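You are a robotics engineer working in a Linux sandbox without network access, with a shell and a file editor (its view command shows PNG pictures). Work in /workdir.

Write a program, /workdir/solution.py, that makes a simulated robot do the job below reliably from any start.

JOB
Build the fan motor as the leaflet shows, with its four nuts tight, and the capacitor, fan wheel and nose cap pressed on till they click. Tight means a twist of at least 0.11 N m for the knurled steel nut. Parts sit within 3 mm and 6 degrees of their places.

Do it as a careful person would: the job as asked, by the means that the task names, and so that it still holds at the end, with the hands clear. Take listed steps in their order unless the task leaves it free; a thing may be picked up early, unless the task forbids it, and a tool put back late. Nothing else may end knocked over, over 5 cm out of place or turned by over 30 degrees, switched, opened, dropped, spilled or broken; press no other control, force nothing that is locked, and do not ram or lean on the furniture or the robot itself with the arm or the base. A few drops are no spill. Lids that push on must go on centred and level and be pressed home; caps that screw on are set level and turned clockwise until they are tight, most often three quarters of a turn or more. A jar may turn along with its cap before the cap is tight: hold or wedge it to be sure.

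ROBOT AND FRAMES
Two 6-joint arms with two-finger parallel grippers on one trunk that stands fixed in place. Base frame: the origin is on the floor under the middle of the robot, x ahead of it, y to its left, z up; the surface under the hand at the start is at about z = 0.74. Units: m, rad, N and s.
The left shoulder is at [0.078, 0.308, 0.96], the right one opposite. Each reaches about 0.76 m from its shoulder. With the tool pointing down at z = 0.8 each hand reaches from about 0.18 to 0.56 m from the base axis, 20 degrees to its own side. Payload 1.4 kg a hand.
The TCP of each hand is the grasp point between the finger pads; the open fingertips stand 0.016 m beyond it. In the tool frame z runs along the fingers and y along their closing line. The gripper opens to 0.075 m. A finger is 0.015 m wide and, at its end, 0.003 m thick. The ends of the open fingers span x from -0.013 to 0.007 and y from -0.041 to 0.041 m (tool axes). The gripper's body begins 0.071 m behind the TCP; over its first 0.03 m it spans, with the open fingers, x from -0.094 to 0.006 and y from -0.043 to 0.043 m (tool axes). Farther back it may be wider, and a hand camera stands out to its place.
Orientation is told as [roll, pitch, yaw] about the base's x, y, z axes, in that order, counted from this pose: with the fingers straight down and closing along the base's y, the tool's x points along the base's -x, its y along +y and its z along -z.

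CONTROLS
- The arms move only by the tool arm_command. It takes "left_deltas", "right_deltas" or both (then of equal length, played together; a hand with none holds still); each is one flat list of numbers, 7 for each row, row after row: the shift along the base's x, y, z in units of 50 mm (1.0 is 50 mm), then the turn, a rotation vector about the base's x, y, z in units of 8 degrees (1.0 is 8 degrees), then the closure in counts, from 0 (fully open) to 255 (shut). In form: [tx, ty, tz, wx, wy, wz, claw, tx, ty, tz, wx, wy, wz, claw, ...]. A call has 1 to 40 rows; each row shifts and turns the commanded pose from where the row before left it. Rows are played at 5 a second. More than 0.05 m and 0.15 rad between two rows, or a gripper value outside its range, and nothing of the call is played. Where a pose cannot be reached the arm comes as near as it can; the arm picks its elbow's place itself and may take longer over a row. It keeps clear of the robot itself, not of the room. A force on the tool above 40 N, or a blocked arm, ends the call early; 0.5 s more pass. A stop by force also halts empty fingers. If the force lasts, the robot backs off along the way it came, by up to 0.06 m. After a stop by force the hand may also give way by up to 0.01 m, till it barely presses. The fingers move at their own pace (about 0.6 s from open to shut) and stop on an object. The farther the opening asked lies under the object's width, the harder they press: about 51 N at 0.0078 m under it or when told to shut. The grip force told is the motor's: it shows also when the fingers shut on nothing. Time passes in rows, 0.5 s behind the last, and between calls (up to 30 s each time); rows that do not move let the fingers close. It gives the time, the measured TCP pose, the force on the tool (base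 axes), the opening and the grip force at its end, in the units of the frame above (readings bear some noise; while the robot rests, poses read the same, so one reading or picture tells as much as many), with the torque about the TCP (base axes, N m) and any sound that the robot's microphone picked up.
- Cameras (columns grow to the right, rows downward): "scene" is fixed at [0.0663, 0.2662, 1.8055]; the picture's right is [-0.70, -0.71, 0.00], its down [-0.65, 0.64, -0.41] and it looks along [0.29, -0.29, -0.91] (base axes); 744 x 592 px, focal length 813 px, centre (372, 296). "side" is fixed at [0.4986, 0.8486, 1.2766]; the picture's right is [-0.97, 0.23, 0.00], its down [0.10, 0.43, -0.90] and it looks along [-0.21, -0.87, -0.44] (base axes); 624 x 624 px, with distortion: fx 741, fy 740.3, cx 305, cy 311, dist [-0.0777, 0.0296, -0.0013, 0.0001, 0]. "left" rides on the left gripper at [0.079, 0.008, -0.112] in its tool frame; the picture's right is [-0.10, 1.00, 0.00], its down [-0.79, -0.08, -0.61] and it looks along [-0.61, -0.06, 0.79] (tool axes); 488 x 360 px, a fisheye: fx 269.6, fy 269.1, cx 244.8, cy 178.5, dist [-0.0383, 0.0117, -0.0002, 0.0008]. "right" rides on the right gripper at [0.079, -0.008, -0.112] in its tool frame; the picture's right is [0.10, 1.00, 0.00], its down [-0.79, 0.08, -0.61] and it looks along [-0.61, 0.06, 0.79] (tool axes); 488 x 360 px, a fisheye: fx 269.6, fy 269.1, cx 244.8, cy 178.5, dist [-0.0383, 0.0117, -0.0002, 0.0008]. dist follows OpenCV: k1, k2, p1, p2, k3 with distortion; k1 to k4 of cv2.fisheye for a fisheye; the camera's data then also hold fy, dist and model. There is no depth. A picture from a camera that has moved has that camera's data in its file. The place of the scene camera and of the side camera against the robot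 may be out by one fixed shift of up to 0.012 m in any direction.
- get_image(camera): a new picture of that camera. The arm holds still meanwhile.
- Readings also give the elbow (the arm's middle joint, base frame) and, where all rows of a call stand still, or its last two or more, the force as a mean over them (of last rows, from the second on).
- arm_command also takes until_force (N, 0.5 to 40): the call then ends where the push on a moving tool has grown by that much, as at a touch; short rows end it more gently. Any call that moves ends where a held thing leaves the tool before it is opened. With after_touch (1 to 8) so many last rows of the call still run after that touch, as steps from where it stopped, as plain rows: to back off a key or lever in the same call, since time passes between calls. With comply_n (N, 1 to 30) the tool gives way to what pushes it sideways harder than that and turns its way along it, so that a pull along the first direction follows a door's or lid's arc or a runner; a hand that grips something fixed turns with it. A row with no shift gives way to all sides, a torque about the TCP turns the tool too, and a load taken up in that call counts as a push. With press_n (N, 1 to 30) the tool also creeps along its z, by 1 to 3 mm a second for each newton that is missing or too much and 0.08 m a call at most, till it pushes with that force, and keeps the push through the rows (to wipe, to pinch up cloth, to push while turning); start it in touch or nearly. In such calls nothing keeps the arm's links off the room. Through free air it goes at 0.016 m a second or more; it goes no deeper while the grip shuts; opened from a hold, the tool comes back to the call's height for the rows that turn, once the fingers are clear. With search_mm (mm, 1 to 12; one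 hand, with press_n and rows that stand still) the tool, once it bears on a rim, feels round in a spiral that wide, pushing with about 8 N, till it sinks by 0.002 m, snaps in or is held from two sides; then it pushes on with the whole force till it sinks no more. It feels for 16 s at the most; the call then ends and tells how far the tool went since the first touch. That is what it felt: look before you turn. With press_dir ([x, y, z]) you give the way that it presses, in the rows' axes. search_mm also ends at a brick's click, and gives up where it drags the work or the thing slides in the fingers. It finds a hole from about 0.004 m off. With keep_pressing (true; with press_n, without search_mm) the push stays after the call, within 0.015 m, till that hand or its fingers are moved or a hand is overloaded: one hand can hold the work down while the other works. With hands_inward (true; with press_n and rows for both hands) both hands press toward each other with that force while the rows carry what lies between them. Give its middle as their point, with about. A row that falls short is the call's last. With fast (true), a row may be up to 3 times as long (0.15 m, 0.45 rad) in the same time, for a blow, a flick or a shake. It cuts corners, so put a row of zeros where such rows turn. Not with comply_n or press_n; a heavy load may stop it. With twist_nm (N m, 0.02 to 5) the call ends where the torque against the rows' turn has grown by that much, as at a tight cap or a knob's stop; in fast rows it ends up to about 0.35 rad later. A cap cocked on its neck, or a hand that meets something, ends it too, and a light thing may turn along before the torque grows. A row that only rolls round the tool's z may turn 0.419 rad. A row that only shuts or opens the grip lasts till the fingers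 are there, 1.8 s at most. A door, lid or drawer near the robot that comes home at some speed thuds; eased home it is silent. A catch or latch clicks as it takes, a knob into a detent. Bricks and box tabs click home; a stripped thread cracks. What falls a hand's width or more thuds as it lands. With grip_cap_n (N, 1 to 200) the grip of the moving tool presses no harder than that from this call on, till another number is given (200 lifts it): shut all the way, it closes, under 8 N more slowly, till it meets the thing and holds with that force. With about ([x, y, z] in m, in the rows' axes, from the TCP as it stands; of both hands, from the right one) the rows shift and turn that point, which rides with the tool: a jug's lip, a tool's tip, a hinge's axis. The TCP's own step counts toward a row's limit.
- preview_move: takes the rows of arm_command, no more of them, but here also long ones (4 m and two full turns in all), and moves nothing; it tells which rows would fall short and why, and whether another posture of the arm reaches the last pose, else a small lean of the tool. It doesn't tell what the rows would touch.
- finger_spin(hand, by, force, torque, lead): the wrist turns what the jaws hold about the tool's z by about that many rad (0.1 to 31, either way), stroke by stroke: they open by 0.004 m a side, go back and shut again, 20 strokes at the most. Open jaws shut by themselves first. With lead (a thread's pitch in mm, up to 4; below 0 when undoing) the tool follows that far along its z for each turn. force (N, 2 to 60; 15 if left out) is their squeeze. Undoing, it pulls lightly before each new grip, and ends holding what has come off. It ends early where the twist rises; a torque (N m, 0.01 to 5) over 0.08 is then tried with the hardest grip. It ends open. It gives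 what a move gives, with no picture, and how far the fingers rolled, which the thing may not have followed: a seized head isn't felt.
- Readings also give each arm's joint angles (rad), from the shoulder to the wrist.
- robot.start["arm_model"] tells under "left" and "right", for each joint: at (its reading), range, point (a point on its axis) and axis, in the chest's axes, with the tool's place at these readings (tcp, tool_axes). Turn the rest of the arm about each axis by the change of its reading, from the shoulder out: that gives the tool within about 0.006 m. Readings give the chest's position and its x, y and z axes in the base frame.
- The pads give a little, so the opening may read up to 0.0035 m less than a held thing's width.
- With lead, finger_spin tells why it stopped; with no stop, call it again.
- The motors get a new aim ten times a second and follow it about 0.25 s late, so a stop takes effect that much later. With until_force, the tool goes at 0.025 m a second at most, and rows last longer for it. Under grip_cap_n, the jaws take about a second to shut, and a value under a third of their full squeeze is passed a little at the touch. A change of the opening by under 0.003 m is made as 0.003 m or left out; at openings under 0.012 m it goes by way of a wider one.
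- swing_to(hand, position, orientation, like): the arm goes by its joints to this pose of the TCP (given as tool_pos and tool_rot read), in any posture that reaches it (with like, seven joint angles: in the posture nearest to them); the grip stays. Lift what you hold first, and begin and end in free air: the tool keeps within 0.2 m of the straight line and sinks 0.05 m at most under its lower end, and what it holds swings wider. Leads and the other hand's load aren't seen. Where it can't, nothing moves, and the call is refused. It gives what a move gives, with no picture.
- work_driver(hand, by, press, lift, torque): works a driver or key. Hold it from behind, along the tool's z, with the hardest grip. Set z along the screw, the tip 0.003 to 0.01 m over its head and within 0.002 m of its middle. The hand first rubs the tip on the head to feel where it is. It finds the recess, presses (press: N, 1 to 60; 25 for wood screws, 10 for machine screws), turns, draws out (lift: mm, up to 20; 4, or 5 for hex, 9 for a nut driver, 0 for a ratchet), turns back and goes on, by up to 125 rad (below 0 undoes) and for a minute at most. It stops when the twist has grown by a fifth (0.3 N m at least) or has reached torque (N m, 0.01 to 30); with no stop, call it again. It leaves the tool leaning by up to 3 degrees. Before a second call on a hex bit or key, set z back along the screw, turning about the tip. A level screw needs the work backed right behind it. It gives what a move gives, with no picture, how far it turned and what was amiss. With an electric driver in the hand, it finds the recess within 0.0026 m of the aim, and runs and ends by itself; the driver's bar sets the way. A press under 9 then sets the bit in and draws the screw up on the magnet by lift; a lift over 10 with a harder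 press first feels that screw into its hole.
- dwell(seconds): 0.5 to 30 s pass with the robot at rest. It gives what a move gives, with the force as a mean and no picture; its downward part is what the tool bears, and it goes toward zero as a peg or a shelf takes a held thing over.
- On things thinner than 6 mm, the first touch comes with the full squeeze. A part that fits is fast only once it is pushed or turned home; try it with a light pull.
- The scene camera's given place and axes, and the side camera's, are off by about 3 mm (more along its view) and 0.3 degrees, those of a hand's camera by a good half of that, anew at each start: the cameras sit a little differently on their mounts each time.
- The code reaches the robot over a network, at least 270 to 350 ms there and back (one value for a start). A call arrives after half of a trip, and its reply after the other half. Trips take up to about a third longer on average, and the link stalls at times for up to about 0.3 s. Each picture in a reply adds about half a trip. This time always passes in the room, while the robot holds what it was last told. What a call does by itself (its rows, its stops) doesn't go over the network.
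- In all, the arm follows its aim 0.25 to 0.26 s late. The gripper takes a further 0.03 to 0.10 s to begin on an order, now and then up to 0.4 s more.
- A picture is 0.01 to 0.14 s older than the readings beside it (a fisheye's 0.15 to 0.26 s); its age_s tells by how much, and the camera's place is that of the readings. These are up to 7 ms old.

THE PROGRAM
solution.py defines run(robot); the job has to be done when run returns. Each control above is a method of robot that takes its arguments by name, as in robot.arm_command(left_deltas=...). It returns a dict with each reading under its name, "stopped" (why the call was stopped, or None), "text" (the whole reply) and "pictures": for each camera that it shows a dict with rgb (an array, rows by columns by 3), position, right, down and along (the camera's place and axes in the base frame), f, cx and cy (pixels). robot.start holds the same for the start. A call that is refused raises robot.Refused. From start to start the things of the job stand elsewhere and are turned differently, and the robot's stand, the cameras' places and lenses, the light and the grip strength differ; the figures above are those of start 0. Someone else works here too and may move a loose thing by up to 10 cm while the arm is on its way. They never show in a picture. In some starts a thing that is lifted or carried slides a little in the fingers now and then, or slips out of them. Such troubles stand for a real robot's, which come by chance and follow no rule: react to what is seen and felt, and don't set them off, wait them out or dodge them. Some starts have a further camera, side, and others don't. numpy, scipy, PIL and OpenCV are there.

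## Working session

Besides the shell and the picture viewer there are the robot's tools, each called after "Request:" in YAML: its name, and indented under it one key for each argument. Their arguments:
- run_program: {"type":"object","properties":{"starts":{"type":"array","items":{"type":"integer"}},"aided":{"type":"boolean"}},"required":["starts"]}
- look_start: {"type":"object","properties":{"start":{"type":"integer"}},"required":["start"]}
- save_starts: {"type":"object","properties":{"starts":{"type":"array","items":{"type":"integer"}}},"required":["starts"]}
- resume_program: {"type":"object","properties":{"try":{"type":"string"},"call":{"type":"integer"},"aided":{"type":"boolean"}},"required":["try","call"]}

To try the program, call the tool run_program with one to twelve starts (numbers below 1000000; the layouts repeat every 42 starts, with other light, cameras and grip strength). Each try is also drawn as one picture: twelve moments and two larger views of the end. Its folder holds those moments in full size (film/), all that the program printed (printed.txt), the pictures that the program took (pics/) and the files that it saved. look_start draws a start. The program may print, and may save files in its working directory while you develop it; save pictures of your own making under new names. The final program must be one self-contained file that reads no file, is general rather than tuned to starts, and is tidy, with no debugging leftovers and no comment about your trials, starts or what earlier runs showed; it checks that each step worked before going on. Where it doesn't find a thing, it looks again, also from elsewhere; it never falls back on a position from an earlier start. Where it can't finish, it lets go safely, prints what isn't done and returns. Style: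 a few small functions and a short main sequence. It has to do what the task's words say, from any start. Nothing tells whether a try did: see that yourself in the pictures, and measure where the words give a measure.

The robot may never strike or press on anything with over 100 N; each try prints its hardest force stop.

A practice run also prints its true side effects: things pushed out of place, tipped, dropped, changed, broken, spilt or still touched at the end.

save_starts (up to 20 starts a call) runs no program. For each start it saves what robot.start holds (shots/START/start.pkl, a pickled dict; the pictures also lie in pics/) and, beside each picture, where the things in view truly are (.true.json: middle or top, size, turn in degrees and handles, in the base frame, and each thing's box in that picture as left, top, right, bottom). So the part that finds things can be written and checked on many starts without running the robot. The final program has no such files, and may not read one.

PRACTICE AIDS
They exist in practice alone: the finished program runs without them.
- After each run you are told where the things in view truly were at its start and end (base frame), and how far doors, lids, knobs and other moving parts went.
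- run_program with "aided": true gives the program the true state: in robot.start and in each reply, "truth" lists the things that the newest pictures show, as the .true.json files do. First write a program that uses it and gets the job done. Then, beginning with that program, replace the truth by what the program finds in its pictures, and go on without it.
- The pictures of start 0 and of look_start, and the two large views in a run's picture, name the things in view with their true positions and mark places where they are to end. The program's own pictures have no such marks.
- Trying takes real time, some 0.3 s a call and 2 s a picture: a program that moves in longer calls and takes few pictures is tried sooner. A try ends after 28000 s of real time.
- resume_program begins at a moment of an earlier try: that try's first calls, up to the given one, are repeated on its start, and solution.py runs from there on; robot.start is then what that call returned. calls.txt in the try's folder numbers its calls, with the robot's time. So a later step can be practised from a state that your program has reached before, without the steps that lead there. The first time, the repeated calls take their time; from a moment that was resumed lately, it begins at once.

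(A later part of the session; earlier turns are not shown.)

```bash
cd /workdir && cat src/h_plan.py devrun.py xa.py dev.py tools.py build.py
```

```text
# ---------------------------------------------------------------- choosing a grasp and a way

LEANS = np.array([frame(turn=-Y * lean * DEG) for lean in range(-35, 56, 5)])
TIPS = np.array([(0.007, 0, 0.016), (-0.0055, 0, 0.016)])
PINCH = np.array([-0.001, 0, 0.009])
TO_TAKE, TO_FREE = 0.012, 0.006  # how much wider than a part the fingers open
MEETING = [(0.37, 0, 0.92), (0.31, 0, 0.92)]  # where the hands meet, in the robot's frame
BACK_OFF = frame(-0.07 * Z)  # how a hand draws back from the other
Move = namedtuple("Move", "cost arm width hold goal way", defaults=(np.inf, None, None, None, None, None))


def cheapest(moves):
    return min(moves, key=lambda move: move.cost, default=Move())


def spun(pose, turns):
    """The poses that look like this one."""
    return np.array([pose @ frame(turn=Z * k * 2 * np.pi / turns) for k in range(turns)])


def grasps(kind, pose):
    """The tool poses that grip a part, and the widths between the fingers."""
    tools, widths = [], []
    for width, height, axis in kind.grips:
        if axis is None and abs(pose[2, 2]) > 0.8:
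            axes = spun(pose, ROUND)[:, :3, 1]
        else:
            axes = np.outer((1, -1), unit(np.cross(pose[:3, 2], Z)) if axis is None else pose[:3, :3] @ axis)
        place = carry(pose, Z * height)
        sunk = min(0.0055, place[2] - floor_at(place) - MM)
        for across in axes[np.abs(axes[:, 2]) < 0.3]:
            upright, back = np.eye(4), unit(np.cross(Z, across))
            upright[:3, :3] = np.c_[back, across, np.cross(back, across)]
            leaning = upright @ LEANS
            rise = (leaning[:, 2, :3] @ (PINCH - TIPS).T).max(1, keepdims=True) - sunk
            leaning[:, :3, 3] = place - leaning[:, :3, :3] @ PINCH + Z * rise
            tools, widths = tools + list(leaning), widths + [width] * len(LEANS)
    return np.array(tools).reshape(-1, 4, 4), widths


def crowding(world, bodies, pose, heights=(0, 0.012, 0.025, 0.04, 0.06)):
    """A cost that grows as the bodies, lowered to a pose, come near to things; infinite where they touch."""
    cost = 0
    for height in heights:
        gaps = world.gaps_to(bodies, raised(pose, height))
        if gaps.min() < 0.3 * MM:
            return np.inf
        cost = max(cost, 3 * np.exp(-gaps / (1.5 * MM)).sum() + np.exp(-gaps.min() / (5 * MM)))
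        if gaps.min() > 0.012:
            break
    return cost


class Planner:
    """Weighs the ways to get one part to its seat."""

    def __init__(self, cell, part, seat):
        self.cell, self.part, self.kind, self.memory = cell, part, part.kind, {}
        self.seats = raised(cell.motor @ spun(seat, self.kind.turns), self.kind.drop)
        self.world = Obstacles(cell.room(cell.arms[0], but=part))

    def crowded(self, tool, width, spare):
        key = (width, spare, (tool * 1e4 + 0.37).round().astype(int).tobytes())
        if key not in self.memory:
            self.memory[key] = crowding(self.world, swept_hand(width - MM, width + spare), tool)
        return self.memory[key]

    def best(self, pose, goals, extras, way, arms=None, beside=()):
        """The best move from a pose to one of some goals, which have extra costs. The bodies beside go with the part."""
        best, kind = Move(), self.kind
        itself = Obstacles(moved(pose, [(kind.solids, np.eye(4)), *beside]))
        picks, widths = grasps(kind, pose)
        turns = (0, -0.4, -0.8) if kind is NUT and way == "seat" else (0,)
        places = np.array([goals[:, None] @ frame(turn=Z * turn) @ inv(pose) @ picks for turn in turns])
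        lean = None if way == "hand" else 20 * DEG
        after = places[0] @ BACK_OFF if way == "hand" else raised(places[0], 0.03 if way == "mat" else kind.depth + 0.02)
        for arm in arms or self.cell.arms:
            costs = strain(arm, picks) + strain(arm, raised(picks, 0.03)) + extras[:, None]
            if way == "hand":
                costs[places[0, ..., 1, 2] * np.sign(arm.shoulder[1, 3]) > 0.1] = np.inf  # the wrist keeps to its own side
            able = np.isfinite(costs)
            costs[able] += strain(arm, places[:, able], lean).mean(0) + strain(arm, after[able], lean)
            taking = {}
            for g, k in zip(*np.unravel_index(np.argsort(costs, axis=None), costs.shape)):
                cost, width = costs[g, k], widths[k]
                if cost >= best.cost:
                    break
                for place in places[:, g, k]:
                    if cost + taking.get(k, 0) < best.cost:
                        cost += self.crowded(place, width, TO_FREE) / len(turns)
                if cost < best.cost and k not in taking:
                    taking[k] = (crowding(itself, swept_hand(width + TO_TAKE, width + TO_TAKE), picks[k], (0, 0.015))
                                 + self.crowded(picks[k], width, TO_TAKE))
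                if cost + taking.get(k, 0) < best.cost:
                    best = Move(cost + taking[k], arm, width, inv(picks[k]) @ pose, goals[g], way)
        return best

    def to_seat(self, pose, **limits):
        """The best move of an upright part to its seat."""
        return self.best(pose, self.seats, np.zeros(len(self.seats)), "seat", **limits) if pose[2, 2] > 0.8 else Move()

    def meetings(self):
        """For each giving arm: the poses in which the other hand can take the part, their costs, and that hand."""
        found = []
        for giver, taker in itertools.permutations(self.cell.arms):
            last = self.to_seat(self.seats[0], arms=[taker])
            tools = np.vstack([hand_poses(carry(taker.base, point), np.arange(-12, 12) * 15 * DEG, [0, 0.2, 0.4])
                               for point in MEETING])
            for hold in spun(last.hold, min(self.kind.turns, 12)) if last.arm else []:
                waiting = moved(inv(hold), hand(last.width + TO_TAKE) + [(CAMERA, np.eye(4))])
                costs = 2 * strain(taker, tools) + last.cost
                found.append((giver, (tools @ hold)[costs < last.cost + 6], costs[costs < last.cost + 6], waiting))
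        return found

    def to_hand(self, pose):
        """The best move of a lying part to where the other hand can take it upright."""
        return cheapest(self.best(pose, goals, costs, "hand", [giver], waiting) for giver, goals, costs, waiting in self.meetings)

    def free_spots(self):
        """A few places on the mat, far apart, with room to set the part down."""
        spots = np.mgrid[-0.15:0.08:0.02, -0.3:0.3:0.02, 0:1].reshape(3, -1).T
        points = self.world.points[(self.world.points[:, 2] > 0) & (self.world.points[:, 2] < 0.15)]
        room = cdist(spots[:, :2], points[:, :2]).min(1) - self.kind.radius
        chosen = []
        while room.max() > 0.015 and len(chosen) < 7:
            chosen.append(spots[np.argmax(np.minimum(room, 0.05) - 0.05 * np.abs(spots[:, 1]) - (room <= 0.015))])
            room[np.linalg.norm(spots - chosen[-1], axis=1) < 0.075] = 0
        return chosen

    def stages(self, tilt, ways):
        """Poses in which to let go of the part so that it comes to rest with a tilt; with the costs from there on."""
        kind, goals, extras = self.kind, [], []
        slips = {0: 0, 20: 3, -20: 3} if kind.stands and 90 in kind.tilts else {0: 0}
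        for spot in self.free_spots():
            cost = None
            for yaw in range(0, 360, 45 if tilt else 15):
                if cost is None or tilt or kind.turns < ROUND:
                    cost = cheapest(way(resting(kind, spot, tilt, yaw)) for way in ways).cost + 5
                goals += [resting(kind, spot, tilt + slip, yaw) for slip in slips]
                extras += [cost + extra for extra in slips.values()]
        return np.array(goals).reshape(-1, 4, 4), np.array(extras)

    def next_move(self):
        """The move to the seat; or, where that is awkward, to a place from which it is easier."""
        kind, pose = self.kind, self.part.pose
        ways = [lambda start: self.to_seat(start) if kind.stands or start[2, 2] > 0.8 else self.to_hand(start)]
        move = ways[0](pose)
        for tilt in [0] * kind.stands + [90] * (90 in kind.tilts):
            if move.cost < 5 + 10 * len(ways):
                break
            goals, extras = self.stages(tilt, ways)
            ways.append(functools.partial(self.best, goals=goals, extras=extras, way="mat"))
            move = cheapest([move, ways[-1](pose)])
        if move.arm is None:
            raise Trouble("no hand can take the %s to its place" % kind.name)
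        return move


def widest_arc(cell, nut):
    """The arm and its tool poses, in clockwise order, for the widest stroke round a nut at its seat."""
    width = NUT.grips[0][0]
    tools = grasps(NUT, cell.motor @ nut.seat)[0].reshape(ROUND, -1, 4, 4)[::-1, 7:]
    world, fingers = Obstacles(cell.room(cell.arms[0], but=nut)), swept_hand(width - MM, width + TO_FREE + MM)
    strains = np.array([strain(arm, tools) for arm in cell.arms])
    for k in np.argwhere(np.isfinite(strains).any(0)):
        gap = world.gaps_to(fingers, tools[tuple(k)]).min()
        strains[(..., *k)] += np.inf if gap < 1.5 * MM else 4 * np.exp(-gap / (2 * MM))
    arcs = [(strains[a, steps % ROUND, lean].max() + 40 / count, a, lean, steps % ROUND)
            for a, first, lean in np.argwhere(np.isfinite(strains)) for count in range(2, 11)
            for steps in [np.arange(first, first + count + 1)]]
    cost, a, lean, steps = min(arcs, key=lambda arc: arc[0], default=(np.inf,) * 4)
    if cost == np.inf:
        raise Trouble("no hand has room to turn a nut")
    return cell.arms[a], tools[steps, lean]


import pickle, time, os, sys, traceback
np.set_printoptions(suppress=True,linewidth=200)
T0=time.time(); LIMIT=dict(troubles=2,each=1,real=3600)
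class Spy:
    def __init__(s,r,n=0): s._r=r; s.n=n; s.start=r.start; s.Refused=r.Refused; s.t=0
    def __getattr__(s,name):
        f=getattr(s._r,name)
        def g(**k):
            s.n+=1
            if time.time()-T0>LIMIT['real']: raise RuntimeError('out of real time')
            try: out=f(**k)
            except s.Refused as e: log('REFUSED',name,str(e)[:200]); raise
            s.t=out.get('time',s.t)
            if out.get('heard'): log('  HEARD',out['heard'],'call',s.n)
            return out
        return g
KINDS={k.name:k for k in STEPS}
def save(cell,name):
    st=dict(n=cell.robot.n,motor=cell.motor,parts=[(p.kind.name,p.pose,p.seat,p.home,p.quality) for p in cell.parts],
        arms=[{k:(cell.parts.index(v) if k=='part' and v else {a:b for a,b in v.items() if a!='pictures'} if k=='reply' else v) for k,v in a.__dict__.items() if k!='robot'} for a in cell.arms])
    pickle.dump(st,open(f'ck_{name}.pkl','wb')); log('CHECKPOINT',name,'call',cell.robot.n,'t',cell.robot.t,'real',round(time.time()-T0),'cpu',round(time.process_time()))
def load(robot,path):
    st=pickle.load(open(path,'rb')); cell=Cell.__new__(Cell); cell.robot=Spy(robot,st['n']); cell.motor=st['motor']; cell.parts=[]; cell.turns=itertools.cycle((.9,-.9,0))
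    for n,pose,seat,*home in st['parts']: p=Part(KINDS[n],pose,home[1] if len(home)>1 else .5); p.seat=seat; p.home=home[0] if home else None; cell.parts.append(p)
    cell.arms=[]
    for d in st['arms']:
        a=Arm.__new__(Arm); a.__dict__.update(d); a.robot=cell.robot; a.__dict__.setdefault('lead',np.zeros(6)); a.__dict__.setdefault('clicked',False)
        if a.part is not None: a.part=cell.parts[a.part]
        cell.arms.append(a)
    return cell
def tool_txt(arm,T):
    y=T[:3,1]; h=np.arctan2(-y[0],y[1])
    return '%s head %d lean %d q %s'%(arm.side,h/DEG,np.arctan2(T[:2,2]@[np.cos(h),np.sin(h)],-T[2,2])/DEG,arm.angles_to(T).round(1).tolist())
SHOTS=[]; NAME=['x']
LOG=open('log.txt','w') if 'dev' not in globals() else None
def log(*a):
    if LOG: print(*a,file=LOG,flush=True)
def pose_txt(p): return '%s at %s tilt %d yaw %d'%(p.kind.name,(p.middle*1000).round().tolist(),np.arccos(np.clip(p.pose[2,2],-1,1))/DEG,np.arctan2(p.pose[1,0],p.pose[0,0])/DEG)
def log_move(part,m):
    direct=m.way=='seat'
    if m.arm: log('MOVE',m.way,'%.1f'%m.cost,pose_txt(part),tool_txt(m.arm,part.pose@inv(m.hold)),'->',tool_txt(m.arm,m.goal@inv(m.hold)),'' if direct else pose_txt(Part(part.kind,m.goal)))
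def keep_views(views,name): pickle.dump([({k:(cv2.imencode('.png',x)[1] if k=='rgb' else x) for k,x in v.lens.items()},v.pose,[p for _,p in v.riders]) for v in views],open(name,'wb'))
def log_survey(cell,views):
    for p in cell.loose(): log('  found',pose_txt(p),'q %.2f'%p.quality)
    keep_views(views,'views_%d.pkl'%cell.robot.n); save(cell,'survey%d'%cell.robot.n)
def log_found(cell,views,part):
    p=cell.parts[0]; new=p.kind is part.kind and p.seat is None and not hasattr(p,'old'); log('  again',pose_txt(p) if new else 'none','q %.2f'%p.quality)
    for q in cell.parts: q.old=1
    keep_views(views,'views_%d.pkl'%cell.robot.n)
    for v in views: log_shot(cell,v,p if new else part,'again')
def log_trouble(cell,t):
    log('TROUBLE',t,'call',cell.robot.n); save(cell,'trouble%d'%cell.robot.n); LIMIT['troubles']-=1
    if LIMIT['troubles']<0: raise RuntimeError('too many troubles')
def log_shot(cell,view,part,text,pose=None):
    if not LOG: return
    pose=part.pose if pose is None else pose; r=max(40,min(80,int(part.kind.radius*1000*2.2)))
    im=draw(view,[[(part.kind.solids,pose)]],100/r,(carry(pose,part.kind.middle),r,r),[]); im=cv2.resize(im,(200,200))
    cv2.putText(im,'%d %s'%(cell.robot.n,text),(3,13),0,.45,(0,255,255),1,cv2.LINE_AA); SHOTS.append(im)
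def dump(name='shots.jpg',cols=7):
    if not SHOTS: return
    M=np.zeros(((len(SHOTS)+cols-1)//cols*200,cols*200,3),np.uint8)
    for k,i in enumerate(SHOTS): M[k//cols*200:k//cols*200+200,k%cols*200:k%cols*200+200]=i
    cv2.imwrite(name,M); SHOTS.clear()
def chatty():
    loc=Arm.locate
    def locate(self,*a,**k):
        fit,st=loc(self,*a,**k); log('   look q %.2f n %d'%(fit.quality,fit.count),six(fit.step)); return fit,st
    Arm.locate=locate
def go_on(cell,only=None,stop=None):
    """dev main loop: installs what is not yet seated"""
    for n,(kind,k) in enumerate([(kind,k) for kind in STEPS for k in range(len(kind.seats))]):
        if k<sum(p.kind is kind and p.seat is not None for p in cell.parts) or only and kind not in only: continue
        name='%02d%s'%(n,kind.name.split()[-1]); log('=====',name)
        LIMIT['troubles']=LIMIT['each']
        try: install(cell,kind,kind.seats[k])
        except Exception as e:
            log('FAILED',traceback.format_exc()); print('FAILED',name,repr(e)); save(cell,'fail')
            if kind not in (CAPACITOR,FELT,SLEEVE,NUT,COLLAR) or 'real time' in repr(e): return
            try: clear_hands(cell)
            except Exception as e: log('FAILED',traceback.format_exc()); return
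        finally: dump('s_%s.jpg'%name)
        save(cell,name)
        if stop and name.startswith(stop): break
    for arm in cell.arms: cell.park(arm)
    print('done')
def begin(robot):
    cell=Cell(Spy(robot)); cell.find_bench(); chatty(); return cell
def run(robot):
    LIMIT.update(real=2700)
    cell=begin(robot)
    go_on(cell)
dev=True
import glob, pickle, sys, time
from mont import mont
for f in sorted(glob.glob('/workdir/src/*.py')): exec(compile(open(f).read(),f,'exec'),globals())
exec(open('/workdir/devdraw.py').read())
from truth import *
import warnings; warnings.simplefilter('ignore')
SURVEYS=[30,45,48,49,57,58,60,61,67,70,73,78,83]
def survey(s):
    f=glob.glob(f'runs/00[89]_start{s}/survey.pkl')[0]
    out,arms=pickle.load(open(f,'rb'))
    return [View(p,pose,[(s_,r) for (s_,_),r in zip(hand(.0752),rid)]) for p,pose,rid in out],arms
def bench_of(s):
    f=[t for t in truth(s%42) if 'felt' in t['name']][0]['centre']; return np.array([f[0]+.01,f[1]-.14,.751])
def nearest(vs,p,n):
    c=[(size(p-v.eye),k) for k,v in enumerate(vs) if v.shows(p[None])[0] and not hidden(v.hand,v.eye,p[None])[0]]
    return [vs[k] for _,k in sorted(c)[:n]]
NAMES={'bush':BUSH,'felt':FELT,'core':CORE,'rotor':ROTOR,'collar':COLLAR,'sleeve':SLEEVE,'plate':PLATE,'nut':NUT,'capac':CAPACITOR,'fan':FAN}
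def true_parts(s):
    return [([k for n,k in NAMES.items() if n in t['name']][0],np.array(t['centre'])-bench_of(s),t['tilt'],t['yaw']) for t in truth(s%42)]
exec(open('/workdir/devrun.py').read())
exec(open('/workdir/tools.py').read())
class R: start=None; Refused=Exception
def fake(s):
    cell=load(R,'runs/027_start0/ck_survey28.pkl'); d=bench_of(s)-bench_of(0)
    for a in cell.arms: a.stand=frame(-d)@a.stand
    nose=[p for p in cell.parts if p.kind is NOSE]; cell.parts=[]
    f=glob.glob(f'runs/027_start{s}/ck_survey2*.pkl')
    if f: cell.parts=load(R,f[0]).parts; return cell
    if os.path.exists(f'v/found{s}.pkl'):
        cell.parts=[Part(KINDS[n],p) for n,p in pickle.load(open(f'v/found{s}.pkl','rb'))]; return cell
    late=[]
    for t in truth(s%42):
        k=[k for n,k in NAMES.items() if n in t['name']][0]; p=np.array(t['centre'])-bench_of(s); tilt,yaw=t['tilt'],t['yaw']
        if tilt>30: late.append((k,p,tilt,yaw,t))
        else: cell.parts.append(Part(k,true_pose(k,p,tilt,yaw,t)))
    rng=np.random.default_rng(s)
    for k,p,tilt,yaw,t in late:
        W=Obstacles(cell.bodies()[1:]); c=[true_pose(k,p,tilt,y,t) for y in rng.uniform(0,360,30)]
        if k is CAPACITOR and tilt>100: c=[true_pose(k,p,tilt,y,t) for y in (0,180)]; c=[max(c,key=lambda q:q[0,3])]
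        cell.parts.append(Part(k,max(c,key=lambda q:min(W.gaps_to(Obstacles([(k.solids,np.eye(4))]),q).min(),.003))))
    W=Obstacles(cell.bodies()[1:]+[(BENCH[2:],np.eye(4))])
    while True:
        q=frame((rng.uniform(-.17,.09),rng.uniform(-.35,.35),0))
        if W.gaps_to(Obstacles([(NOSE.solids,np.eye(4))]),q).min()>.015: break
    cell.parts.append(Part(NOSE,q))
    return cell
def true_pose(k,p,tilt,yaw,t):
    R_=frame(turn=Z*(yaw+90)*DEG)@frame(turn=X*tilt*DEG)
    if tilt>30: R_=frame(turn=Z*(yaw+LIE.get(k,0))*DEG)@frame(turn=X*tilt*DEG)
    lo,hi=k.corners[:,2].min(),k.corners[:,2].max()
    pose=frame(p)@R_@frame(-Z*(lo+hi)/2)
    if k in (FELT,PLATE): return STANDS[k]
    return pose
LIE={CAPACITOR:-90}
import json
from PIL import Image
def pic(path):
    d=json.load(open(path+'.json')); d['rgb']=np.array(Image.open(path+'.png').convert('RGB')); return d
def kept(path):
    out=[]
    for lens,pose,rid in pickle.load(open(path,'rb')):
        lens=dict(lens); lens['rgb']=cv2.imdecode(lens['rgb'],1)
        out.append(View(lens,pose,[(s_,r) for (s_,_),r in zip(hand(.0752),rid)]))
    return out
def names(cell,part):
    out=[('bench%d'%k,[s],np.eye(4)) for k,s in enumerate(BENCH)]+[('motor',*b) for b in cell.built()]+[(p.kind.name,*p.body) for p in cell.loose() if p is not part]+[('trunk',TRUNK,cell.arms[0].base)]
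    return [(n,Obstacles([(s,p)])) for n,s,p in out]
def why(cell,kind):
    part=[p for p in cell.loose() if p.kind is kind][0]; print(pose_txt(part), 'x-axis z %.2f'%part.pose[2,0], 'low %.1f'%(carry(part.pose,kind.corners)[:,2].min()*1000))
    picks,widths=grasps(kind,part.pose); N=names(cell,part); itself=Obstacles([part.body])
    for T,w in list(zip(picks,widths))[::2]:
        c=[round(float(strain(a,T)+strain(a,raised(T,.03))),1) for a in cell.arms]
        if min(c)==np.inf: continue
        H=swept_hand(w-MM,w+TO_TAKE); g=sorted((min(o.gaps_to(H,raised(T,h)).min() for h in (0,.012,.025,.04,.06)),n) for n,o in N)[:3]
        print(tool_txt(cell.arms[int(np.argmin(c))],T).split(' q')[0],c,['%s %.1f'%(n,x*1000) for x,n in g if x<.005],'self %.1f'%(itself.gaps_to(swept_hand(w+TO_TAKE,w+TO_TAKE),T).min()*1000))
def judge(s,parts):
    T=true_parts(s); out=[]
    for kind in STEPS:
        P=[p for p in parts if p.kind is kind]; txt='-'*(len(kind.seats)-len(P))
        for part in P:
            c=carry(part.pose,Z*kind.height/2); d,tilt=min([(size(c-p),tl) for k,p,tl,_ in T if k is kind] or [(0,0)])
            e=np.arccos(np.clip(part.pose[2,2],-1,1))/DEG
            txt+=' %d'%(part.quality*100)+('(%.0fmm,%d/%d)'%(d*1000,e,tilt) if d>(.015 if kind is FAN else .0025) or abs(e-tilt)>8 else '')
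        out.append(kind.name.split()[-1][:4]+':'+txt)
    return ' '.join(out)
import re
def first(pat): return sorted(glob.glob(pat),key=lambda x:int(re.findall(r'(\d+)\.pkl',x)[0]))[0]
CASES=[('031',s) for s in (0,1,2,3,4,5,8,9,10,11,12,13)]+[('old',s) for s in SURVEYS]
def case(run,s):
    if run=='old': vs,arms=survey(s); foot=arms[0][0]
    else: vs=kept(first(f'runs/{run}_start{s}/views_*.pkl')); foot=load(R,first(f'runs/{run}_start{s}/ck_survey*.pkl')).arms[0].base
    return vs,[(BENCH,np.eye(4)),(BASE,np.eye(4)),(TRUNK,foot)]
import sys,glob
s=''.join(open(f).read() for f in sorted(glob.glob('/workdir/src/*.py')))
for f in sys.argv[1:]: s+='\n'+open(f).read()
open('/workdir/solution.py','w').write(s.rstrip()+'\n'); compile(s,'solution.py','exec')
```

```bash
cd /workdir && for s in 1 8; do echo "### $s"; sed -n '/===== 03/,$p' runs/032_start$s/log.txt | cut -c1-220 | head -70; done
```

```text
### 1
===== 03core
MOVE seat 2.2 core at [35.0, 223.0, 18.0] tilt 0 yaw -15 right head 74 lean 20 q [0.8, 1.2, -0.8, 0.9, 0.2, -0.5] -> right head 90 lean 19 q [0.5, 0.5, 0.3, 0.6, 0.3, -1.1] 
   cross ends [ 6.5 10.6] margin 2.0 top 0.165
   look q 0.64 n 239 [0.2, -1.0, -0.1, -0.1, -0.1, -0.3]
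  refit core q 0.02 n 364 [0.4, 0.1, 0.0, 0.0, -0.0, -0.1]
TROUBLE the core is not where it was call 157
CHECKPOINT trouble157 call 157 t 364.5 real 546 cpu 109
   cross ends [12.1 20. ] margin 2.0 top 0.249
   cross ends [20. 20.] margin 2.0 top 0.247
   look q 0.57 n 877 [0.5, 1.4, 0.1, 0.0, -0.1, 0.2]
   cross ends [20. 20.] margin 2.0 top 0.180
   look q 0.56 n 687 [-0.7, -0.2, -0.4, 0.1, 0.1, -0.0]
  again core at [29.0, 294.0, 18.0] tilt 0 yaw -13 q 0.67
MOVE seat 2.8 core at [29.0, 294.0, 18.0] tilt 0 yaw -13 left head -103 lean 20 q [-0.3, 0.6, 0.3, 0.7, -0.4, 1.6] -> left head -89 lean 19 q [-0.9, 1.0, -0.6, 0.9, -0.2, 0.7] 
   cross ends [20.  10.6] margin 2.0 top 0.181
   look q 0.46 n 489 [-0.3, -0.2, -0.9, -0.4, -0.3, 0.0]
  refit core q 0.64 n 352 [-0.0, -0.1, 0.0, 0.0, 0.0, 0.1]
   look q 0.45 n 366 [0.1, -0.6, -0.4, -0.0, -0.2, -0.1]
  refit core q 0.60 n 366 [0.3, -0.3, 0.0, 0.0, -0.0, -0.1]
  gap 57.8 force 57.8
   look q 0.47 n 294 [-0.2, -0.5, -0.4, 0.0, -0.1, -0.0]
  refit core q 0.59 n 357 [-0.1, -0.2, -0.0, 0.2, -0.1, -0.0]
  hold off plan [0.1, -0.0, 0.1, -0.1, 0.4, 0.1]
   look q 0.48 n 421 [0.5, -0.7, 0.9, -0.2, -0.2, -0.1]
  watch firm 0.64 n 356 [-0.0, -0.0, -0.0, -0.0, -0.0, 0.0] slid 0.64 [-0.1, -0.2, -0.1, -0.1, -0.0, 0.0]
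   cross ends [20.   7.6] margin 1.9 top 0.181
   look q 0.50 n 643 [-0.3, 1.3, 0.3, 0.1, 0.1, 0.2]
   motor q 0.54 n 343 [-0.1, 0.1, 0.0, -0.0, -0.0, -0.0] [0.5, -0.4, -0.0, 0.0, 0.0, 0.2]
  watch firm 0.67 n 360 [0.0, 0.0, -0.0, -0.2, 0.0, -0.0] slid 0.66 [-0.0, -0.1, -0.1, -0.3, 0.1, -0.1]
TROUBLE the arm does not get there call 181
CHECKPOINT trouble181 call 181 t 417.6 real 607 cpu 115
FAILED Traceback (most recent call last):
  File "solution.py", line 1447, in install
    advance(cell, kind, seat)
    ~~~~~~~^^^^^^^^^^^^^^^^^^
  File "solution.py", line 1433, in advance
    (insert if move.way == "seat" else set_down)(cell, move.arm, move.goal)
    ~~~~~~~~~~~~~~~~~~~~~~~~~~~~~~~~~~~~~~~~~~~~^^^^^^^^^^^^^^^^^^^^^^^^^^^
  File "solution.py", line 1374, in insert
    (start_nut if kind is NUT else lower)(cell, arm, seat)
    ~~~~~~~~~~~~~~~~~~~~~~~~~~~~~~~~~~~~~^^^^^^^^^^^^^^^^^
  File "solution.py", line 1323, in lower
    pose, sunk = hover(cell, arm, seat, level + 0.003, nudge), True
                 ~~~~~^^^^^^^^^^^^^^^^^^^^^^^^^^^^^^^^^^^^^^^
  File "solution.py", line 1303, in hover
    arm.settle(holding(arm, pose, height), 0.8 * MM, 2)
    ~~~~~~~~~~^^^^^^^^^^^^^^^^^^^^^^^^^^^^^^^^^^^^^^^^^
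  File "solution.py", line 767, in settle
    raise Trouble("the arm does not get there")
<run_path>.Trouble: the arm does not get there

During handling of the above exception, another exception occurred:

Traceback (most recent call last):
  File "solution.py", line 1557, in go_on
    try: install(cell,kind,kind.seats[k])
         ~~~~~~~^^^^^^^^^^^^^^^^^^^^^^^^^
  File "solution.py", line 1450, in install
    log_trouble(cell,trouble)
    ~~~~~~~~~~~^^^^^^^^^^^^^^
  File "solution.py", line 1535, in log_trouble
    if LIMIT['troubles']<0: raise RuntimeError('too many troubles')
                            ^^^^^^^^^^^^^^^^^^^^^^^^^^^^^^^^^^^^^^^
RuntimeError: too many troubles

CHECKPOINT fail call 181 t 417.6 real 607 cpu 115
### 8
===== 03core
MOVE seat 6.0 core at [45.0, 250.0, 18.0] tilt 0 yaw 0 left head -90 lean 35 q [-0.2, 0.9, -0.2, 0.7, -0.6, 1.3] -> left head -89 lean 35 q [-0.7, 1.1, -0.7, 0.7, -0.5, 0.8] 
   cross ends [ 7. 20.] margin 2.0 top 0.249
   cross ends [20.   9.7] margin 1.9 top 0.248
   look q 0.47 n 628 [1.4, 0.6, -1.3, -0.2, -0.1, 0.1]
  refit core q 0.72 n 325 [0.4, -0.2, 0.0, -0.1, -0.0, -0.1]
   look q 0.45 n 599 [0.6, -0.1, -0.6, -0.2, -0.0, -0.1]
  refit core q 0.68 n 320 [0.1, -0.5, 0.0, 0.0, 0.0, 0.1]
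  gap 57.7 force 51.9
   look q 0.48 n 540 [0.8, 0.2, 0.5, -0.1, 0.1, -0.1]
  refit core q 0.61 n 323 [0.0, 0.9, 1.4, 0.1, 0.1, 0.1]
  hold off plan [-0.3, -0.0, -0.8, 0.0, 0.2, -0.1]
   look q 0.50 n 498 [0.9, -0.6, 1.7, -0.1, -0.3, -0.1]
  watch firm 0.64 n 325 [0.0, 0.0, 0.0, -0.0, 0.0, -0.1] slid 0.64 [0.0, 0.2, 0.1, 0.0, 0.0, -0.1]
   cross ends [20.   7.6] margin 1.9 top 0.180
   look q 0.48 n 697 [3.3, -2.4, 1.1, -0.2, -0.0, -0.2]
   motor q 0.60 n 421 [0.2, -0.3, 0.0, 0.0, 0.0, -0.0] [-0.4, -0.1, 0.0, 0.0, 0.0, 0.4]
  watch firm 0.67 n 324 [-0.0, 0.0, -0.0, 0.6, 0.0, -0.1] slid 0.69 [-0.0, 0.2, 0.0, 0.7, 0.0, -0.1]
TROUBLE the arm does not get there call 207
CHECKPOINT trouble207 call 207 t 480.9 real 734 cpu 115
   cross ends [20. 20.] margin 2.0 top 0.179
   look q 0.52 n 504 [0.6, -0.3, 0.4, -0.3, -0.3, -0.0]
  watch firm 0.55 n 322 [-0.0, 0.0, 0.3, 2.7, 0.0, -0.1] slid 0.62 [0.0, 0.6, 0.3, 3.3, 0.0, -0.1]
   cross ends [ 4.6 20. ] margin 2.0 top 0.180
   look q 0.51 n 839 [-0.1, -0.1, 0.9, -0.1, -0.0, -0.1]
   cross ends [20. 20.] margin 2.0 top 0.180
   look q 0.53 n 608 [-0.0, 0.9, 0.0, -0.0, 0.1, 0.1]
  again core at [44.0, 250.0, 18.0] tilt 0 yaw 0 q 0.70
MOVE seat 6.5 core at [44.0, 250.0, 18.0] tilt 0 yaw 0 left head -90 lean 35 q [-0.2, 0.9, -0.2, 0.7, -0.6, 1.3] -> left head -89 lean 34 q [-0.7, 1.1, -0.7, 0.7, -0.5, 0.8] 
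   cross ends [20.   9.8] margin 1.9 top 0.180
   look q 0.47 n 624 [0.3, 1.3, -0.6, -0.0, -0.1, 0.0]
  refit core q 0.71 n 327 [0.2, -0.1, 0.2, -0.0, 0.0, -0.0]
   look q 0.45 n 604 [0.3, 0.0, -0.7, -0.1, -0.0, 0.1]
  refit core q 0.68 n 319 [0.1, -0.4, 0.0, 0.1, 0.0, 0.2]
  gap 57.7 force 52.4
   look q 0.48 n 533 [0.3, -0.5, -0.0, -0.0, 0.1, -0.1]
  refit core q 0.61 n 323 [-0.0, 0.5, 0.7, 0.5, 0.0, -0.2]
  hold off plan [-0.9, -0.0, -1.0, 0.1, 0.5, 0.1]
   look q 0.49 n 504 [0.1, 0.1, 0.6, -0.2, -0.1, 0.0]
  watch firm 0.64 n 325 [-0.0, 0.0, 0.0, 0.0, 0.0, -0.0] slid 0.64 [-0.0, 0.1, 0.1, 0.0, -0.0, -0.0]
   cross ends [20.   7.6] margin 1.9 top 0.179
   look q 0.49 n 704 [1.4, -2.2, 0.5, -0.1, 0.0, -0.1]
   motor q 0.59 n 430 [0.2, -0.2, -0.0, 0.0, 0.0, 0.1] [-0.2, -0.4, 0.0, 0.0, 0.0, 0.3]
  watch firm 0.66 n 324 [-0.0, 0.0, 0.0, 0.6, -0.1, -0.0] slid 0.66 [-0.0, 0.2, 0.1, 0.7, -0.0, -0.1]
TROUBLE the arm does not get there call 238
CHECKPOINT trouble238 call 238 t 542.2 real 841 cpu 120
FAILED Traceback (most recent call last):
  File "solution.py", line 1447, in install
    advance(cell, kind, seat)
    ~~~~~~~^^^^^^^^^^^^^^^^^^
  File "solution.py", line 1433, in advance
    (insert if move.way == "seat" else set_down)(cell, move.arm, move.goal)
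    ~~~~~~~~~~~~~~~~~~~~~~~~~~~~~~~~~~~~~~~~~~~~^^^^^^^^^^^^^^^^^^^^^^^^^^^
  File "solution.py", line 1374, in insert
    (start_nut if kind is NUT else lower)(cell, arm, seat)
    ~~~~~~~~~~~~~~~~~~~~~~~~~~~~~~~~~~~~~^^^^^^^^^^^^^^^^^
  File "solution.py", line 1323, in lower
    pose, sunk = hover(cell, arm, seat, level + 0.003, nudge), True
                 ~~~~~^^^^^^^^^^^^^^^^^^^^^^^^^^^^^^^^^^^^^^^
  File "solution.py", line 1303, in hover
    arm.settle(holding(arm, pose, height), 0.8 * MM, 2)
    ~~~~~~~~~~^^^^^^^^^^^^^^^^^^^^^^^^^^^^^^^^^^^^^^^^^
  File "solution.py", line 767, in settle
    raise Trouble("the arm does not get there")
<run_path>.Trouble: the arm does not get there

During handling of the above exception, another exception occurred:

Traceback (most recent call last):
  File "solution.py", line 1557, in go_on
```

```bash
cd /workdir && sed -n '/===== 11/,$p' runs/032_start0/log.txt | grep -v "look q\|motor q" | cut -c1-200 | head -150
```

```text
===== 11nut
MOVE seat 4.0 nut at [-100.0, -266.0, 8.0] tilt 0 yaw 0 right head 14 lean 25 q [0.1, 0.2, 1.0, -0.1, 0.0, -0.2] -> right head 75 lean 24 q [0.6, 0.7, -0.1, 0.6, 0.3, -0.7] 
   cross ends [ 9.8 16.3] margin 2.0 top 0.188
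  refit nut q 0.50 n 51 [-0.8, -0.2, -0.0, 0.0, -0.0, 0.1]
  refit nut q 0.45 n 56 [0.1, 0.4, 0.0, -0.0, -0.0, 0.0]
  gap 14.0 force 50.9
  refit nut q 0.48 n 40 [0.6, 0.1, 1.9, -0.5, 1.9, -0.0]
  hold off plan [-0.0, -0.0, -0.6, 0.0, 1.8, 0.0]
  watch firm 0.65 n 40 [0.0, -0.0, 0.0, -0.0, 0.1, -0.0] slid 0.70 [1.4, 0.4, -0.8, -0.1, 0.4, 0.1]
   cross ends [20.  11.6] margin 0.4 top 0.113
  watch firm 0.40 n 40 [-0.1, -0.0, -0.1, -0.0, -0.0, -0.0] slid 0.44 [0.2, 1.0, -0.9, 2.8, -0.8, -0.5]
  watch firm 0.40 n 40 [-0.0, 0.0, 0.0, -0.1, 0.0, 0.0] slid 0.48 [0.3, 1.3, -0.7, -2.8, 0.8, -0.4]
  hover [0. 0.] [-0.6, -0.5, 7.9, -0.1, -0.0, -0.2]
  nut down [-0.3, -0.3, 4.6, -0.3, 0.1, -0.2] [-0.1 -0.4  9.2]
  watch firm 0.43 n 40 [-0.1, -0.0, -0.2, 0.0, -0.0, -0.0] slid 0.46 [0.2, 0.9, -0.8, 1.2, -0.3, -0.0]
  nut rubbed [-0.5, -0.3, 4.8, 0.4, 0.1, -0.3] [ 1.4 -0.4 10.8]
  seated q 0.56 n 54 [0.1, -0.0, 2.1, 0.6, -0.2, -0.0]
  arc 10 right head 60 lean 10 q [0.6, 0.9, -0.5, 1.0, 0.0, -0.5] right head -74 lean 10 q [0.6, 0.9, -0.5, 1.2, -0.2, 1.9]
   cross ends [15.5 12.4] margin 1.9 top 0.128
  seated q 0.38 n 50 [0.1, -0.0, 2.2, 0.3, -0.3, 0.0]
  stroke 0 lift 4.75 Mz 0.1 0.07 [1.6, 0.4, -1.0] [-3.7 -3.9  1.3] gap 13.6 
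  stroke 1 lift 4.75 Mz 0.09 0.05 [1.7, 1.3, -0.3] [-4.3 -4.2  0.4] gap 13.2 
  stroke 2 lift 4.75 Mz 0.09 0.07 [2.3, 0.5, -1.6] [8.3 6.  2.4] gap 13.2 
  seated q 0.46 n 54 [0.2, -0.0, 1.3, 0.0, 0.1, -0.0]
  stroke 3 lift 3.76 Mz 0.09 0.07 [2.2, 0.5, 1.0] [5.  3.2 3.6] gap 13.2 
  stroke 4 lift 3.76 Mz 0.07 0.09 [2.5, 0.6, -0.5] [7.9 4.4 2.2] gap 13.2 
  stroke 5 lift 3.76 Mz 0.09 0.04 [3.0, -0.2, -1.3] [ 1.3 -0.1  0.1] gap 13.2 
  seated q 0.44 n 54 [0.3, -0.0, 0.1, 0.2, -0.1, 0.0]
  stroke 6 lift 2.58 Mz 0.08 0.05 [2.5, 0.4, 1.1] [ 1.5 -0.3  1.6] gap 13.2 
  stroke 7 lift 2.58 Mz 0.08 0.03 [1.9, 0.6, -1.0] [-7.4 -5.9  0.2] gap 13.2 
  stroke 8 lift 2.58 Mz 0.08 0.04 [1.8, 1.1, -2.0] [-8.4 -6.5 -0.9] gap 13.2 
  seated q 0.49 n 55 [0.2, -0.1, -0.7, -0.2, 0.2, -0.0]
  stroke 9 lift 1.78 Mz 0.07 0.07 [1.5, 1.3, -0.3] [-5.5 -4.9  0. ] gap 13.2 
  stroke 10 lift 1.78 Mz 0.09 0.08 [1.8, 0.7, -1.8] [ 1.3 -1.3  1.9] gap 13.2 
  stroke 11 lift 1.78 Mz 0.11 0.09 [1.6, 1.0, -1.4] [-6.1 -5.3 -0.4] gap 13.2 
  seated q 0.42 n 54 [0.1, -0.0, -1.7, -0.0, -0.1, -0.0]
  stroke 12 lift 0.82 Mz 0.06 0.07 [1.8, 0.3, 1.6] [3.6 1.3 4.7] gap 13.2 
  stroke 13 lift 0.82 Mz 0.12 0.09 [2.5, -0.2, -1.0] [4.3 2.4 1.6] gap 13.2 
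  stroke 14 lift 0.82 Mz 0.07 0.07 [2.1, 0.7, -0.7] [7.1 4.4 3. ] gap 13.2 
  seated q 0.45 n 54 [0.2, -0.1, -2.6, -0.0, 0.1, 0.0]
  stroke 15 lift -0.09 Mz 0.06 0.25 [2.3, 0.4, -0.0] [-4.1 -3.3  0.8] gap 13.2 
  stroke 16 lift -0.09 Mz 0.31 0.46 [1.2, -1.2, 1.3] [-6.9 -4.8  0. ] gap 13.6 
CHECKPOINT 11nut call 514 t 1130.9 real 1994 cpu 245
===== 12nut
MOVE seat 4.2 nut at [-95.0, -312.0, 8.0] tilt 0 yaw 0 right head 0 lean 25 q [-0.1, 0.2, 1.0, -0.1, 0.0, -0.1] -> right head 45 lean 24 q [0.8, 0.6, -0.0, 0.5, -0.0, -0.1] 
   cross ends [14.1 16.2] margin 2.0 top 0.126
  refit nut q 0.49 n 53 [-0.4, -0.3, 0.0, 0.0, -0.0, 0.5]
  refit nut q 0.50 n 57 [-0.0, -0.1, 0.0, 0.0, 0.0, 0.2]
  gap 13.6 force 50.9
  refit nut q 0.55 n 40 [0.3, -0.0, 0.8, -0.0, 2.5, -0.0]
  hold off plan [-0.8, -0.0, -0.5, -0.0, 2.5, -0.1]
  watch firm 0.65 n 40 [0.0, 0.0, 0.0, 0.0, 0.0, -0.0] slid 0.65 [0.9, 0.0, -0.5, 0.0, 0.0, 0.3]
   cross ends [20. 12.] margin 1.9 top 0.173
  watch firm 0.66 n 41 [-0.0, 0.0, -0.0, -0.0, 0.1, 0.0] slid 0.72 [0.8, 0.8, -0.7, -0.4, 0.3, 0.3]
  watch firm 0.57 n 41 [0.1, -0.0, 0.0, -0.0, -0.0, 0.0] slid 0.59 [0.6, 0.6, -0.4, 0.3, -0.3, 0.2]
  hover [0. 0.] [0.6, 0.4, 8.0, -0.0, -0.0, 0.3]
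  nut down [-0.4, -1.1, 4.1, 0.0, -0.1, 0.2] [ 0.1  1.6 10.8]
  watch firm 0.47 n 42 [0.0, -0.0, -0.0, -0.1, 0.1, 0.0] slid 0.61 [0.6, 0.6, -0.8, -2.1, 2.1, 0.1]
  nut rubbed [0.2, -0.2, 4.8, 0.3, 0.2, 0.2] [0.8 0.2 9. ]
  seated q 0.46 n 54 [0.0, -0.0, 2.1, -0.3, -0.5, -0.0]
  arc 11 left head 29 lean 25 q [-0.7, 0.7, -0.1, 0.8, 0.4, -1.3] left head -120 lean 25 q [-0.6, 0.7, -0.2, 1.0, -0.5, 1.5]
   cross ends [12.7 20. ] margin 2.0 top 0.248
   cross ends [20.  15.9] margin 1.8 top 0.249
  seated q 0.57 n 56 [0.1, -0.1, 2.2, -0.2, 0.1, -0.0]
  stroke 0 lift 4.66 Mz 0.08 0.05 [0.4, -0.3, 1.2] [-4.3  1.6  0.6] gap 14.0 
  stroke 1 lift 4.66 Mz 0.02 0.08 [0.1, -0.6, 0.6] [ 4.1 -2.7  2.9] gap 12.8 
  stroke 2 lift 4.66 Mz 0.06 0.05 [0.1, -0.5, -0.2] [-5.5  1.6  0.8] gap 13.6 
  seated q 0.48 n 63 [0.1, 0.0, 1.2, -0.4, 0.7, 0.0]
  stroke 3 lift 3.68 Mz 0.03 0.09 [0.1, -0.7, 0.9] [ 4.5 -3.2  5.7] gap 14.0 
  stroke 4 lift 3.68 Mz 0.03 0.03 [-0.1, -1.3, -0.6] [-5.6  2.7  0.1] gap 13.2 
  stroke 5 lift 3.68 Mz 0.08 0.04 [0.3, -1.1, -0.1] [-8.3  3.8 -0.4] gap 13.2 
  seated q 0.48 n 60 [0.1, -0.1, 0.3, -0.2, 0.6, 0.0]
  stroke 6 lift 2.76 Mz 0.05 0.06 [0.8, -0.2, 0.2] [-7.9  4.5  0.1] gap 14.0 
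  stroke 7 lift 2.76 Mz 0.02 0.04 [-0.2, -1.4, 0.3] [-6.2  1.1  0.5] gap 13.6 
  stroke 8 lift 2.76 Mz 0.05 0.06 [0.6, -1.0, 0.9] [ 0.  -2.   1.6] gap 12.8 
  seated q 0.51 n 56 [0.1, -0.1, -0.7, -0.6, 0.7, 0.0]
  stroke 9 lift 1.81 Mz 0.07 0.03 [0.7, -0.2, -1.0] [-8.6  3.5  1.8] gap 13.6 
  stroke 10 lift 1.81 Mz 0.09 0.08 [0.2, -0.6, -0.8] [-5.9  2.4  0. ] gap 13.6 
  stroke 11 lift 1.81 Mz 0.03 0.05 [-0.5, -1.5, -0.2] [-4.8  1.8  0.9] gap 12.8 
  seated q 0.46 n 58 [0.0, -0.0, -1.6, -0.3, 0.5, 0.0]
  stroke 12 lift 0.91 Mz 0.1 0.06 [0.4, -0.6, -0.0] [-7.2  2.9  0.4] gap 13.6 
  stroke 13 lift 0.91 Mz 0.1 0.07 [0.4, -0.9, 0.5] [-7.7  2.7  0. ] gap 14.0 
  stroke 14 lift 0.91 Mz 0.05 0.42 [0.5, -0.1, 0.5] [-7.   3.1 -0.5] gap 13.6 
  seated q 0.51 n 56 [0.0, 0.0, -2.2, -0.4, 0.1, -0.0]
  stroke 15 lift 0.25 Mz 0.28 0.23 [2.6, 0.7, 0.5] [ 2.6 -4.1  3.5] gap 14.0 
CHECKPOINT 12nut call 637 t 1442.3 real 2483 cpu 276
===== 13nut
MOVE seat 3.8 nut at [-101.0, -182.0, 8.0] tilt 0 yaw 0 right head 15 lean 15 q [0.4, 0.3, 0.8, 0.2, -0.1, 0.1] -> right head 74 lean 14 q [0.7, 1.0, -0.7, 1.0, 0.1, -0.6] 
   cross ends [11.3 20. ] margin 2.0 top 0.250
   cross ends [20.  18.4] margin 2.0 top 0.249
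  refit nut q 0.57 n 47 [0.0, 0.0, 0.0, -0.0, -0.0, -0.2]
  refit nut q 0.41 n 51 [0.2, 0.3, 0.0, 0.0, -0.0, -0.1]
  gap 13.6 force 50.7
  refit nut q 0.41 n 38 [0.2, 0.1, 0.3, -0.5, 1.8, -0.0]
  hold off plan [-0.4, 0.0, -0.1, 0.0, 1.7, 0.1]
  watch firm 0.61 n 38 [0.0, 0.0, 0.1, -0.0, 0.1, -0.0] slid 0.66 [0.6, 0.2, -0.5, -0.2, 0.7, 0.0]
   cross ends [20. 12.] margin 1.9 top 0.173
  watch firm 0.32 n 38 [-0.0, -0.0, -0.1, 0.0, -0.0, -0.0] slid 0.47 [0.3, 0.8, -1.1, 3.7, -1.1, -0.2]
  watch firm 0.44 n 39 [-0.1, -0.0, -0.1, 0.0, -0.0, -0.0] slid 0.55 [0.1, 0.6, -0.8, 3.5, -1.0, -0.1]
  hover [0. 0.] [-0.8, -0.3, 7.6, -0.3, 0.2, -0.1]
  nut down [0.2, -0.6, 4.1, 0.1, -0.2, -0.2] [-2.2 -2.7  3.1]
  watch firm 0.45 n 38 [-0.0, -0.1, -0.3, 0.1, -0.0, 0.0] slid 0.52 [0.3, 0.9, -1.4, 1.9, -0.5, 0.2]
  nut rubbed [-0.2, 0.5, 4.4, 0.4, -0.1, -0.1] [5.  3.8 7.5]
  seated q 0.53 n 48 [0.1, -0.1, 2.2, 0.2, -0.2, -0.0]
  arc 8 left head -15 lean 25 q [-0.6, 0.6, -0.1, 0.5, 0.1, -0.4] left head -120 lean 25 q [-0.5, 0.9, -0.5, 1.1, -0.5, 1.5]
   cross ends [13.1 20. ] margin 2.0 top 0.248
   cross ends [20.  11.1] margin 2.0 top 0.249
  seated q 0.59 n 57 [0.0, 0.0, 1.9, 0.1, 0.1, 0.0]
  stroke 0 lift 4.36 Mz 0.08 0.04 [0.1, -0.1, 0.3] [-7.5  3.9  2.1] gap 13.2 
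  stroke 1 lift 4.36 Mz 0.07 0.01 [0.2, -0.9, 0.6] [ 0.5 -0.6  0.8] gap 13.6 
  stroke 2 lift 4.36 Mz 0.08 0.0 [-0.3, -1.5, 1.1] [ 6.1 -3.7  4.8] gap 13.6 
  seated q 0.54 n 61 [-0.0, 0.0, 1.4, -0.3, 0.6, -0.0]
  stroke 3 lift 3.88 Mz 0.1 0.07 [1.0, 0.4, 0.0] [-9.6  5.2  0.2] gap 13.2 
  stroke 4 lift 3.88 Mz 0.06 0.02 [0.4, -0.1, 0.4] [-9.8  4.2  0.1] gap 13.6 
FAILED Traceback (most recent call last):
  File "solution.py", line 1557, in go_on
    try: install(cell,kind,kind.seats[k])
         ~~~~~~~^^^^^^^^^^^^^^^^^^^^^^^^^
  File "solution.py", line 1446, in install
    return tighten(cell, part) if kind is NUT else None
           ~~~~~~~^^^^^^^^^^^^
  File "solution.py", line 1402, in tighten
    arm.go(*tools[2:3 if tight else None])
    ~~~~~~^^^^^^^^^^^^^^^^^^^^^^^^^^^^^^^^
  File "solution.py", line 752, in go
    self.play(self.aims_through(stops, speed))
    ~~~~~~~~~^^^^^^^^^^^^^^^^^^^^^^^^^^^^^^^^^
  File "solution.py", line 713, in play
    self.read(self.robot.arm_command(**{self.side + "_deltas": deltas}))
              ~~~~~~~~~~~~~~~~~~~~~~^^^^^^^^^^^^^^^^^^^^^^^^^^^^^^^^^^^
  File "solution.py", line 1492, in g
    if time.time()-T0>LIMIT['real']: raise RuntimeError('out of real time')
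                                     ^^^^^^^^^^^^^^^^^^^^^^^^^^^^^^^^^^^^^^
RuntimeError: out of real time

CHECKPOINT fail call 700 t 1593.6 real 2701 cpu 299
```

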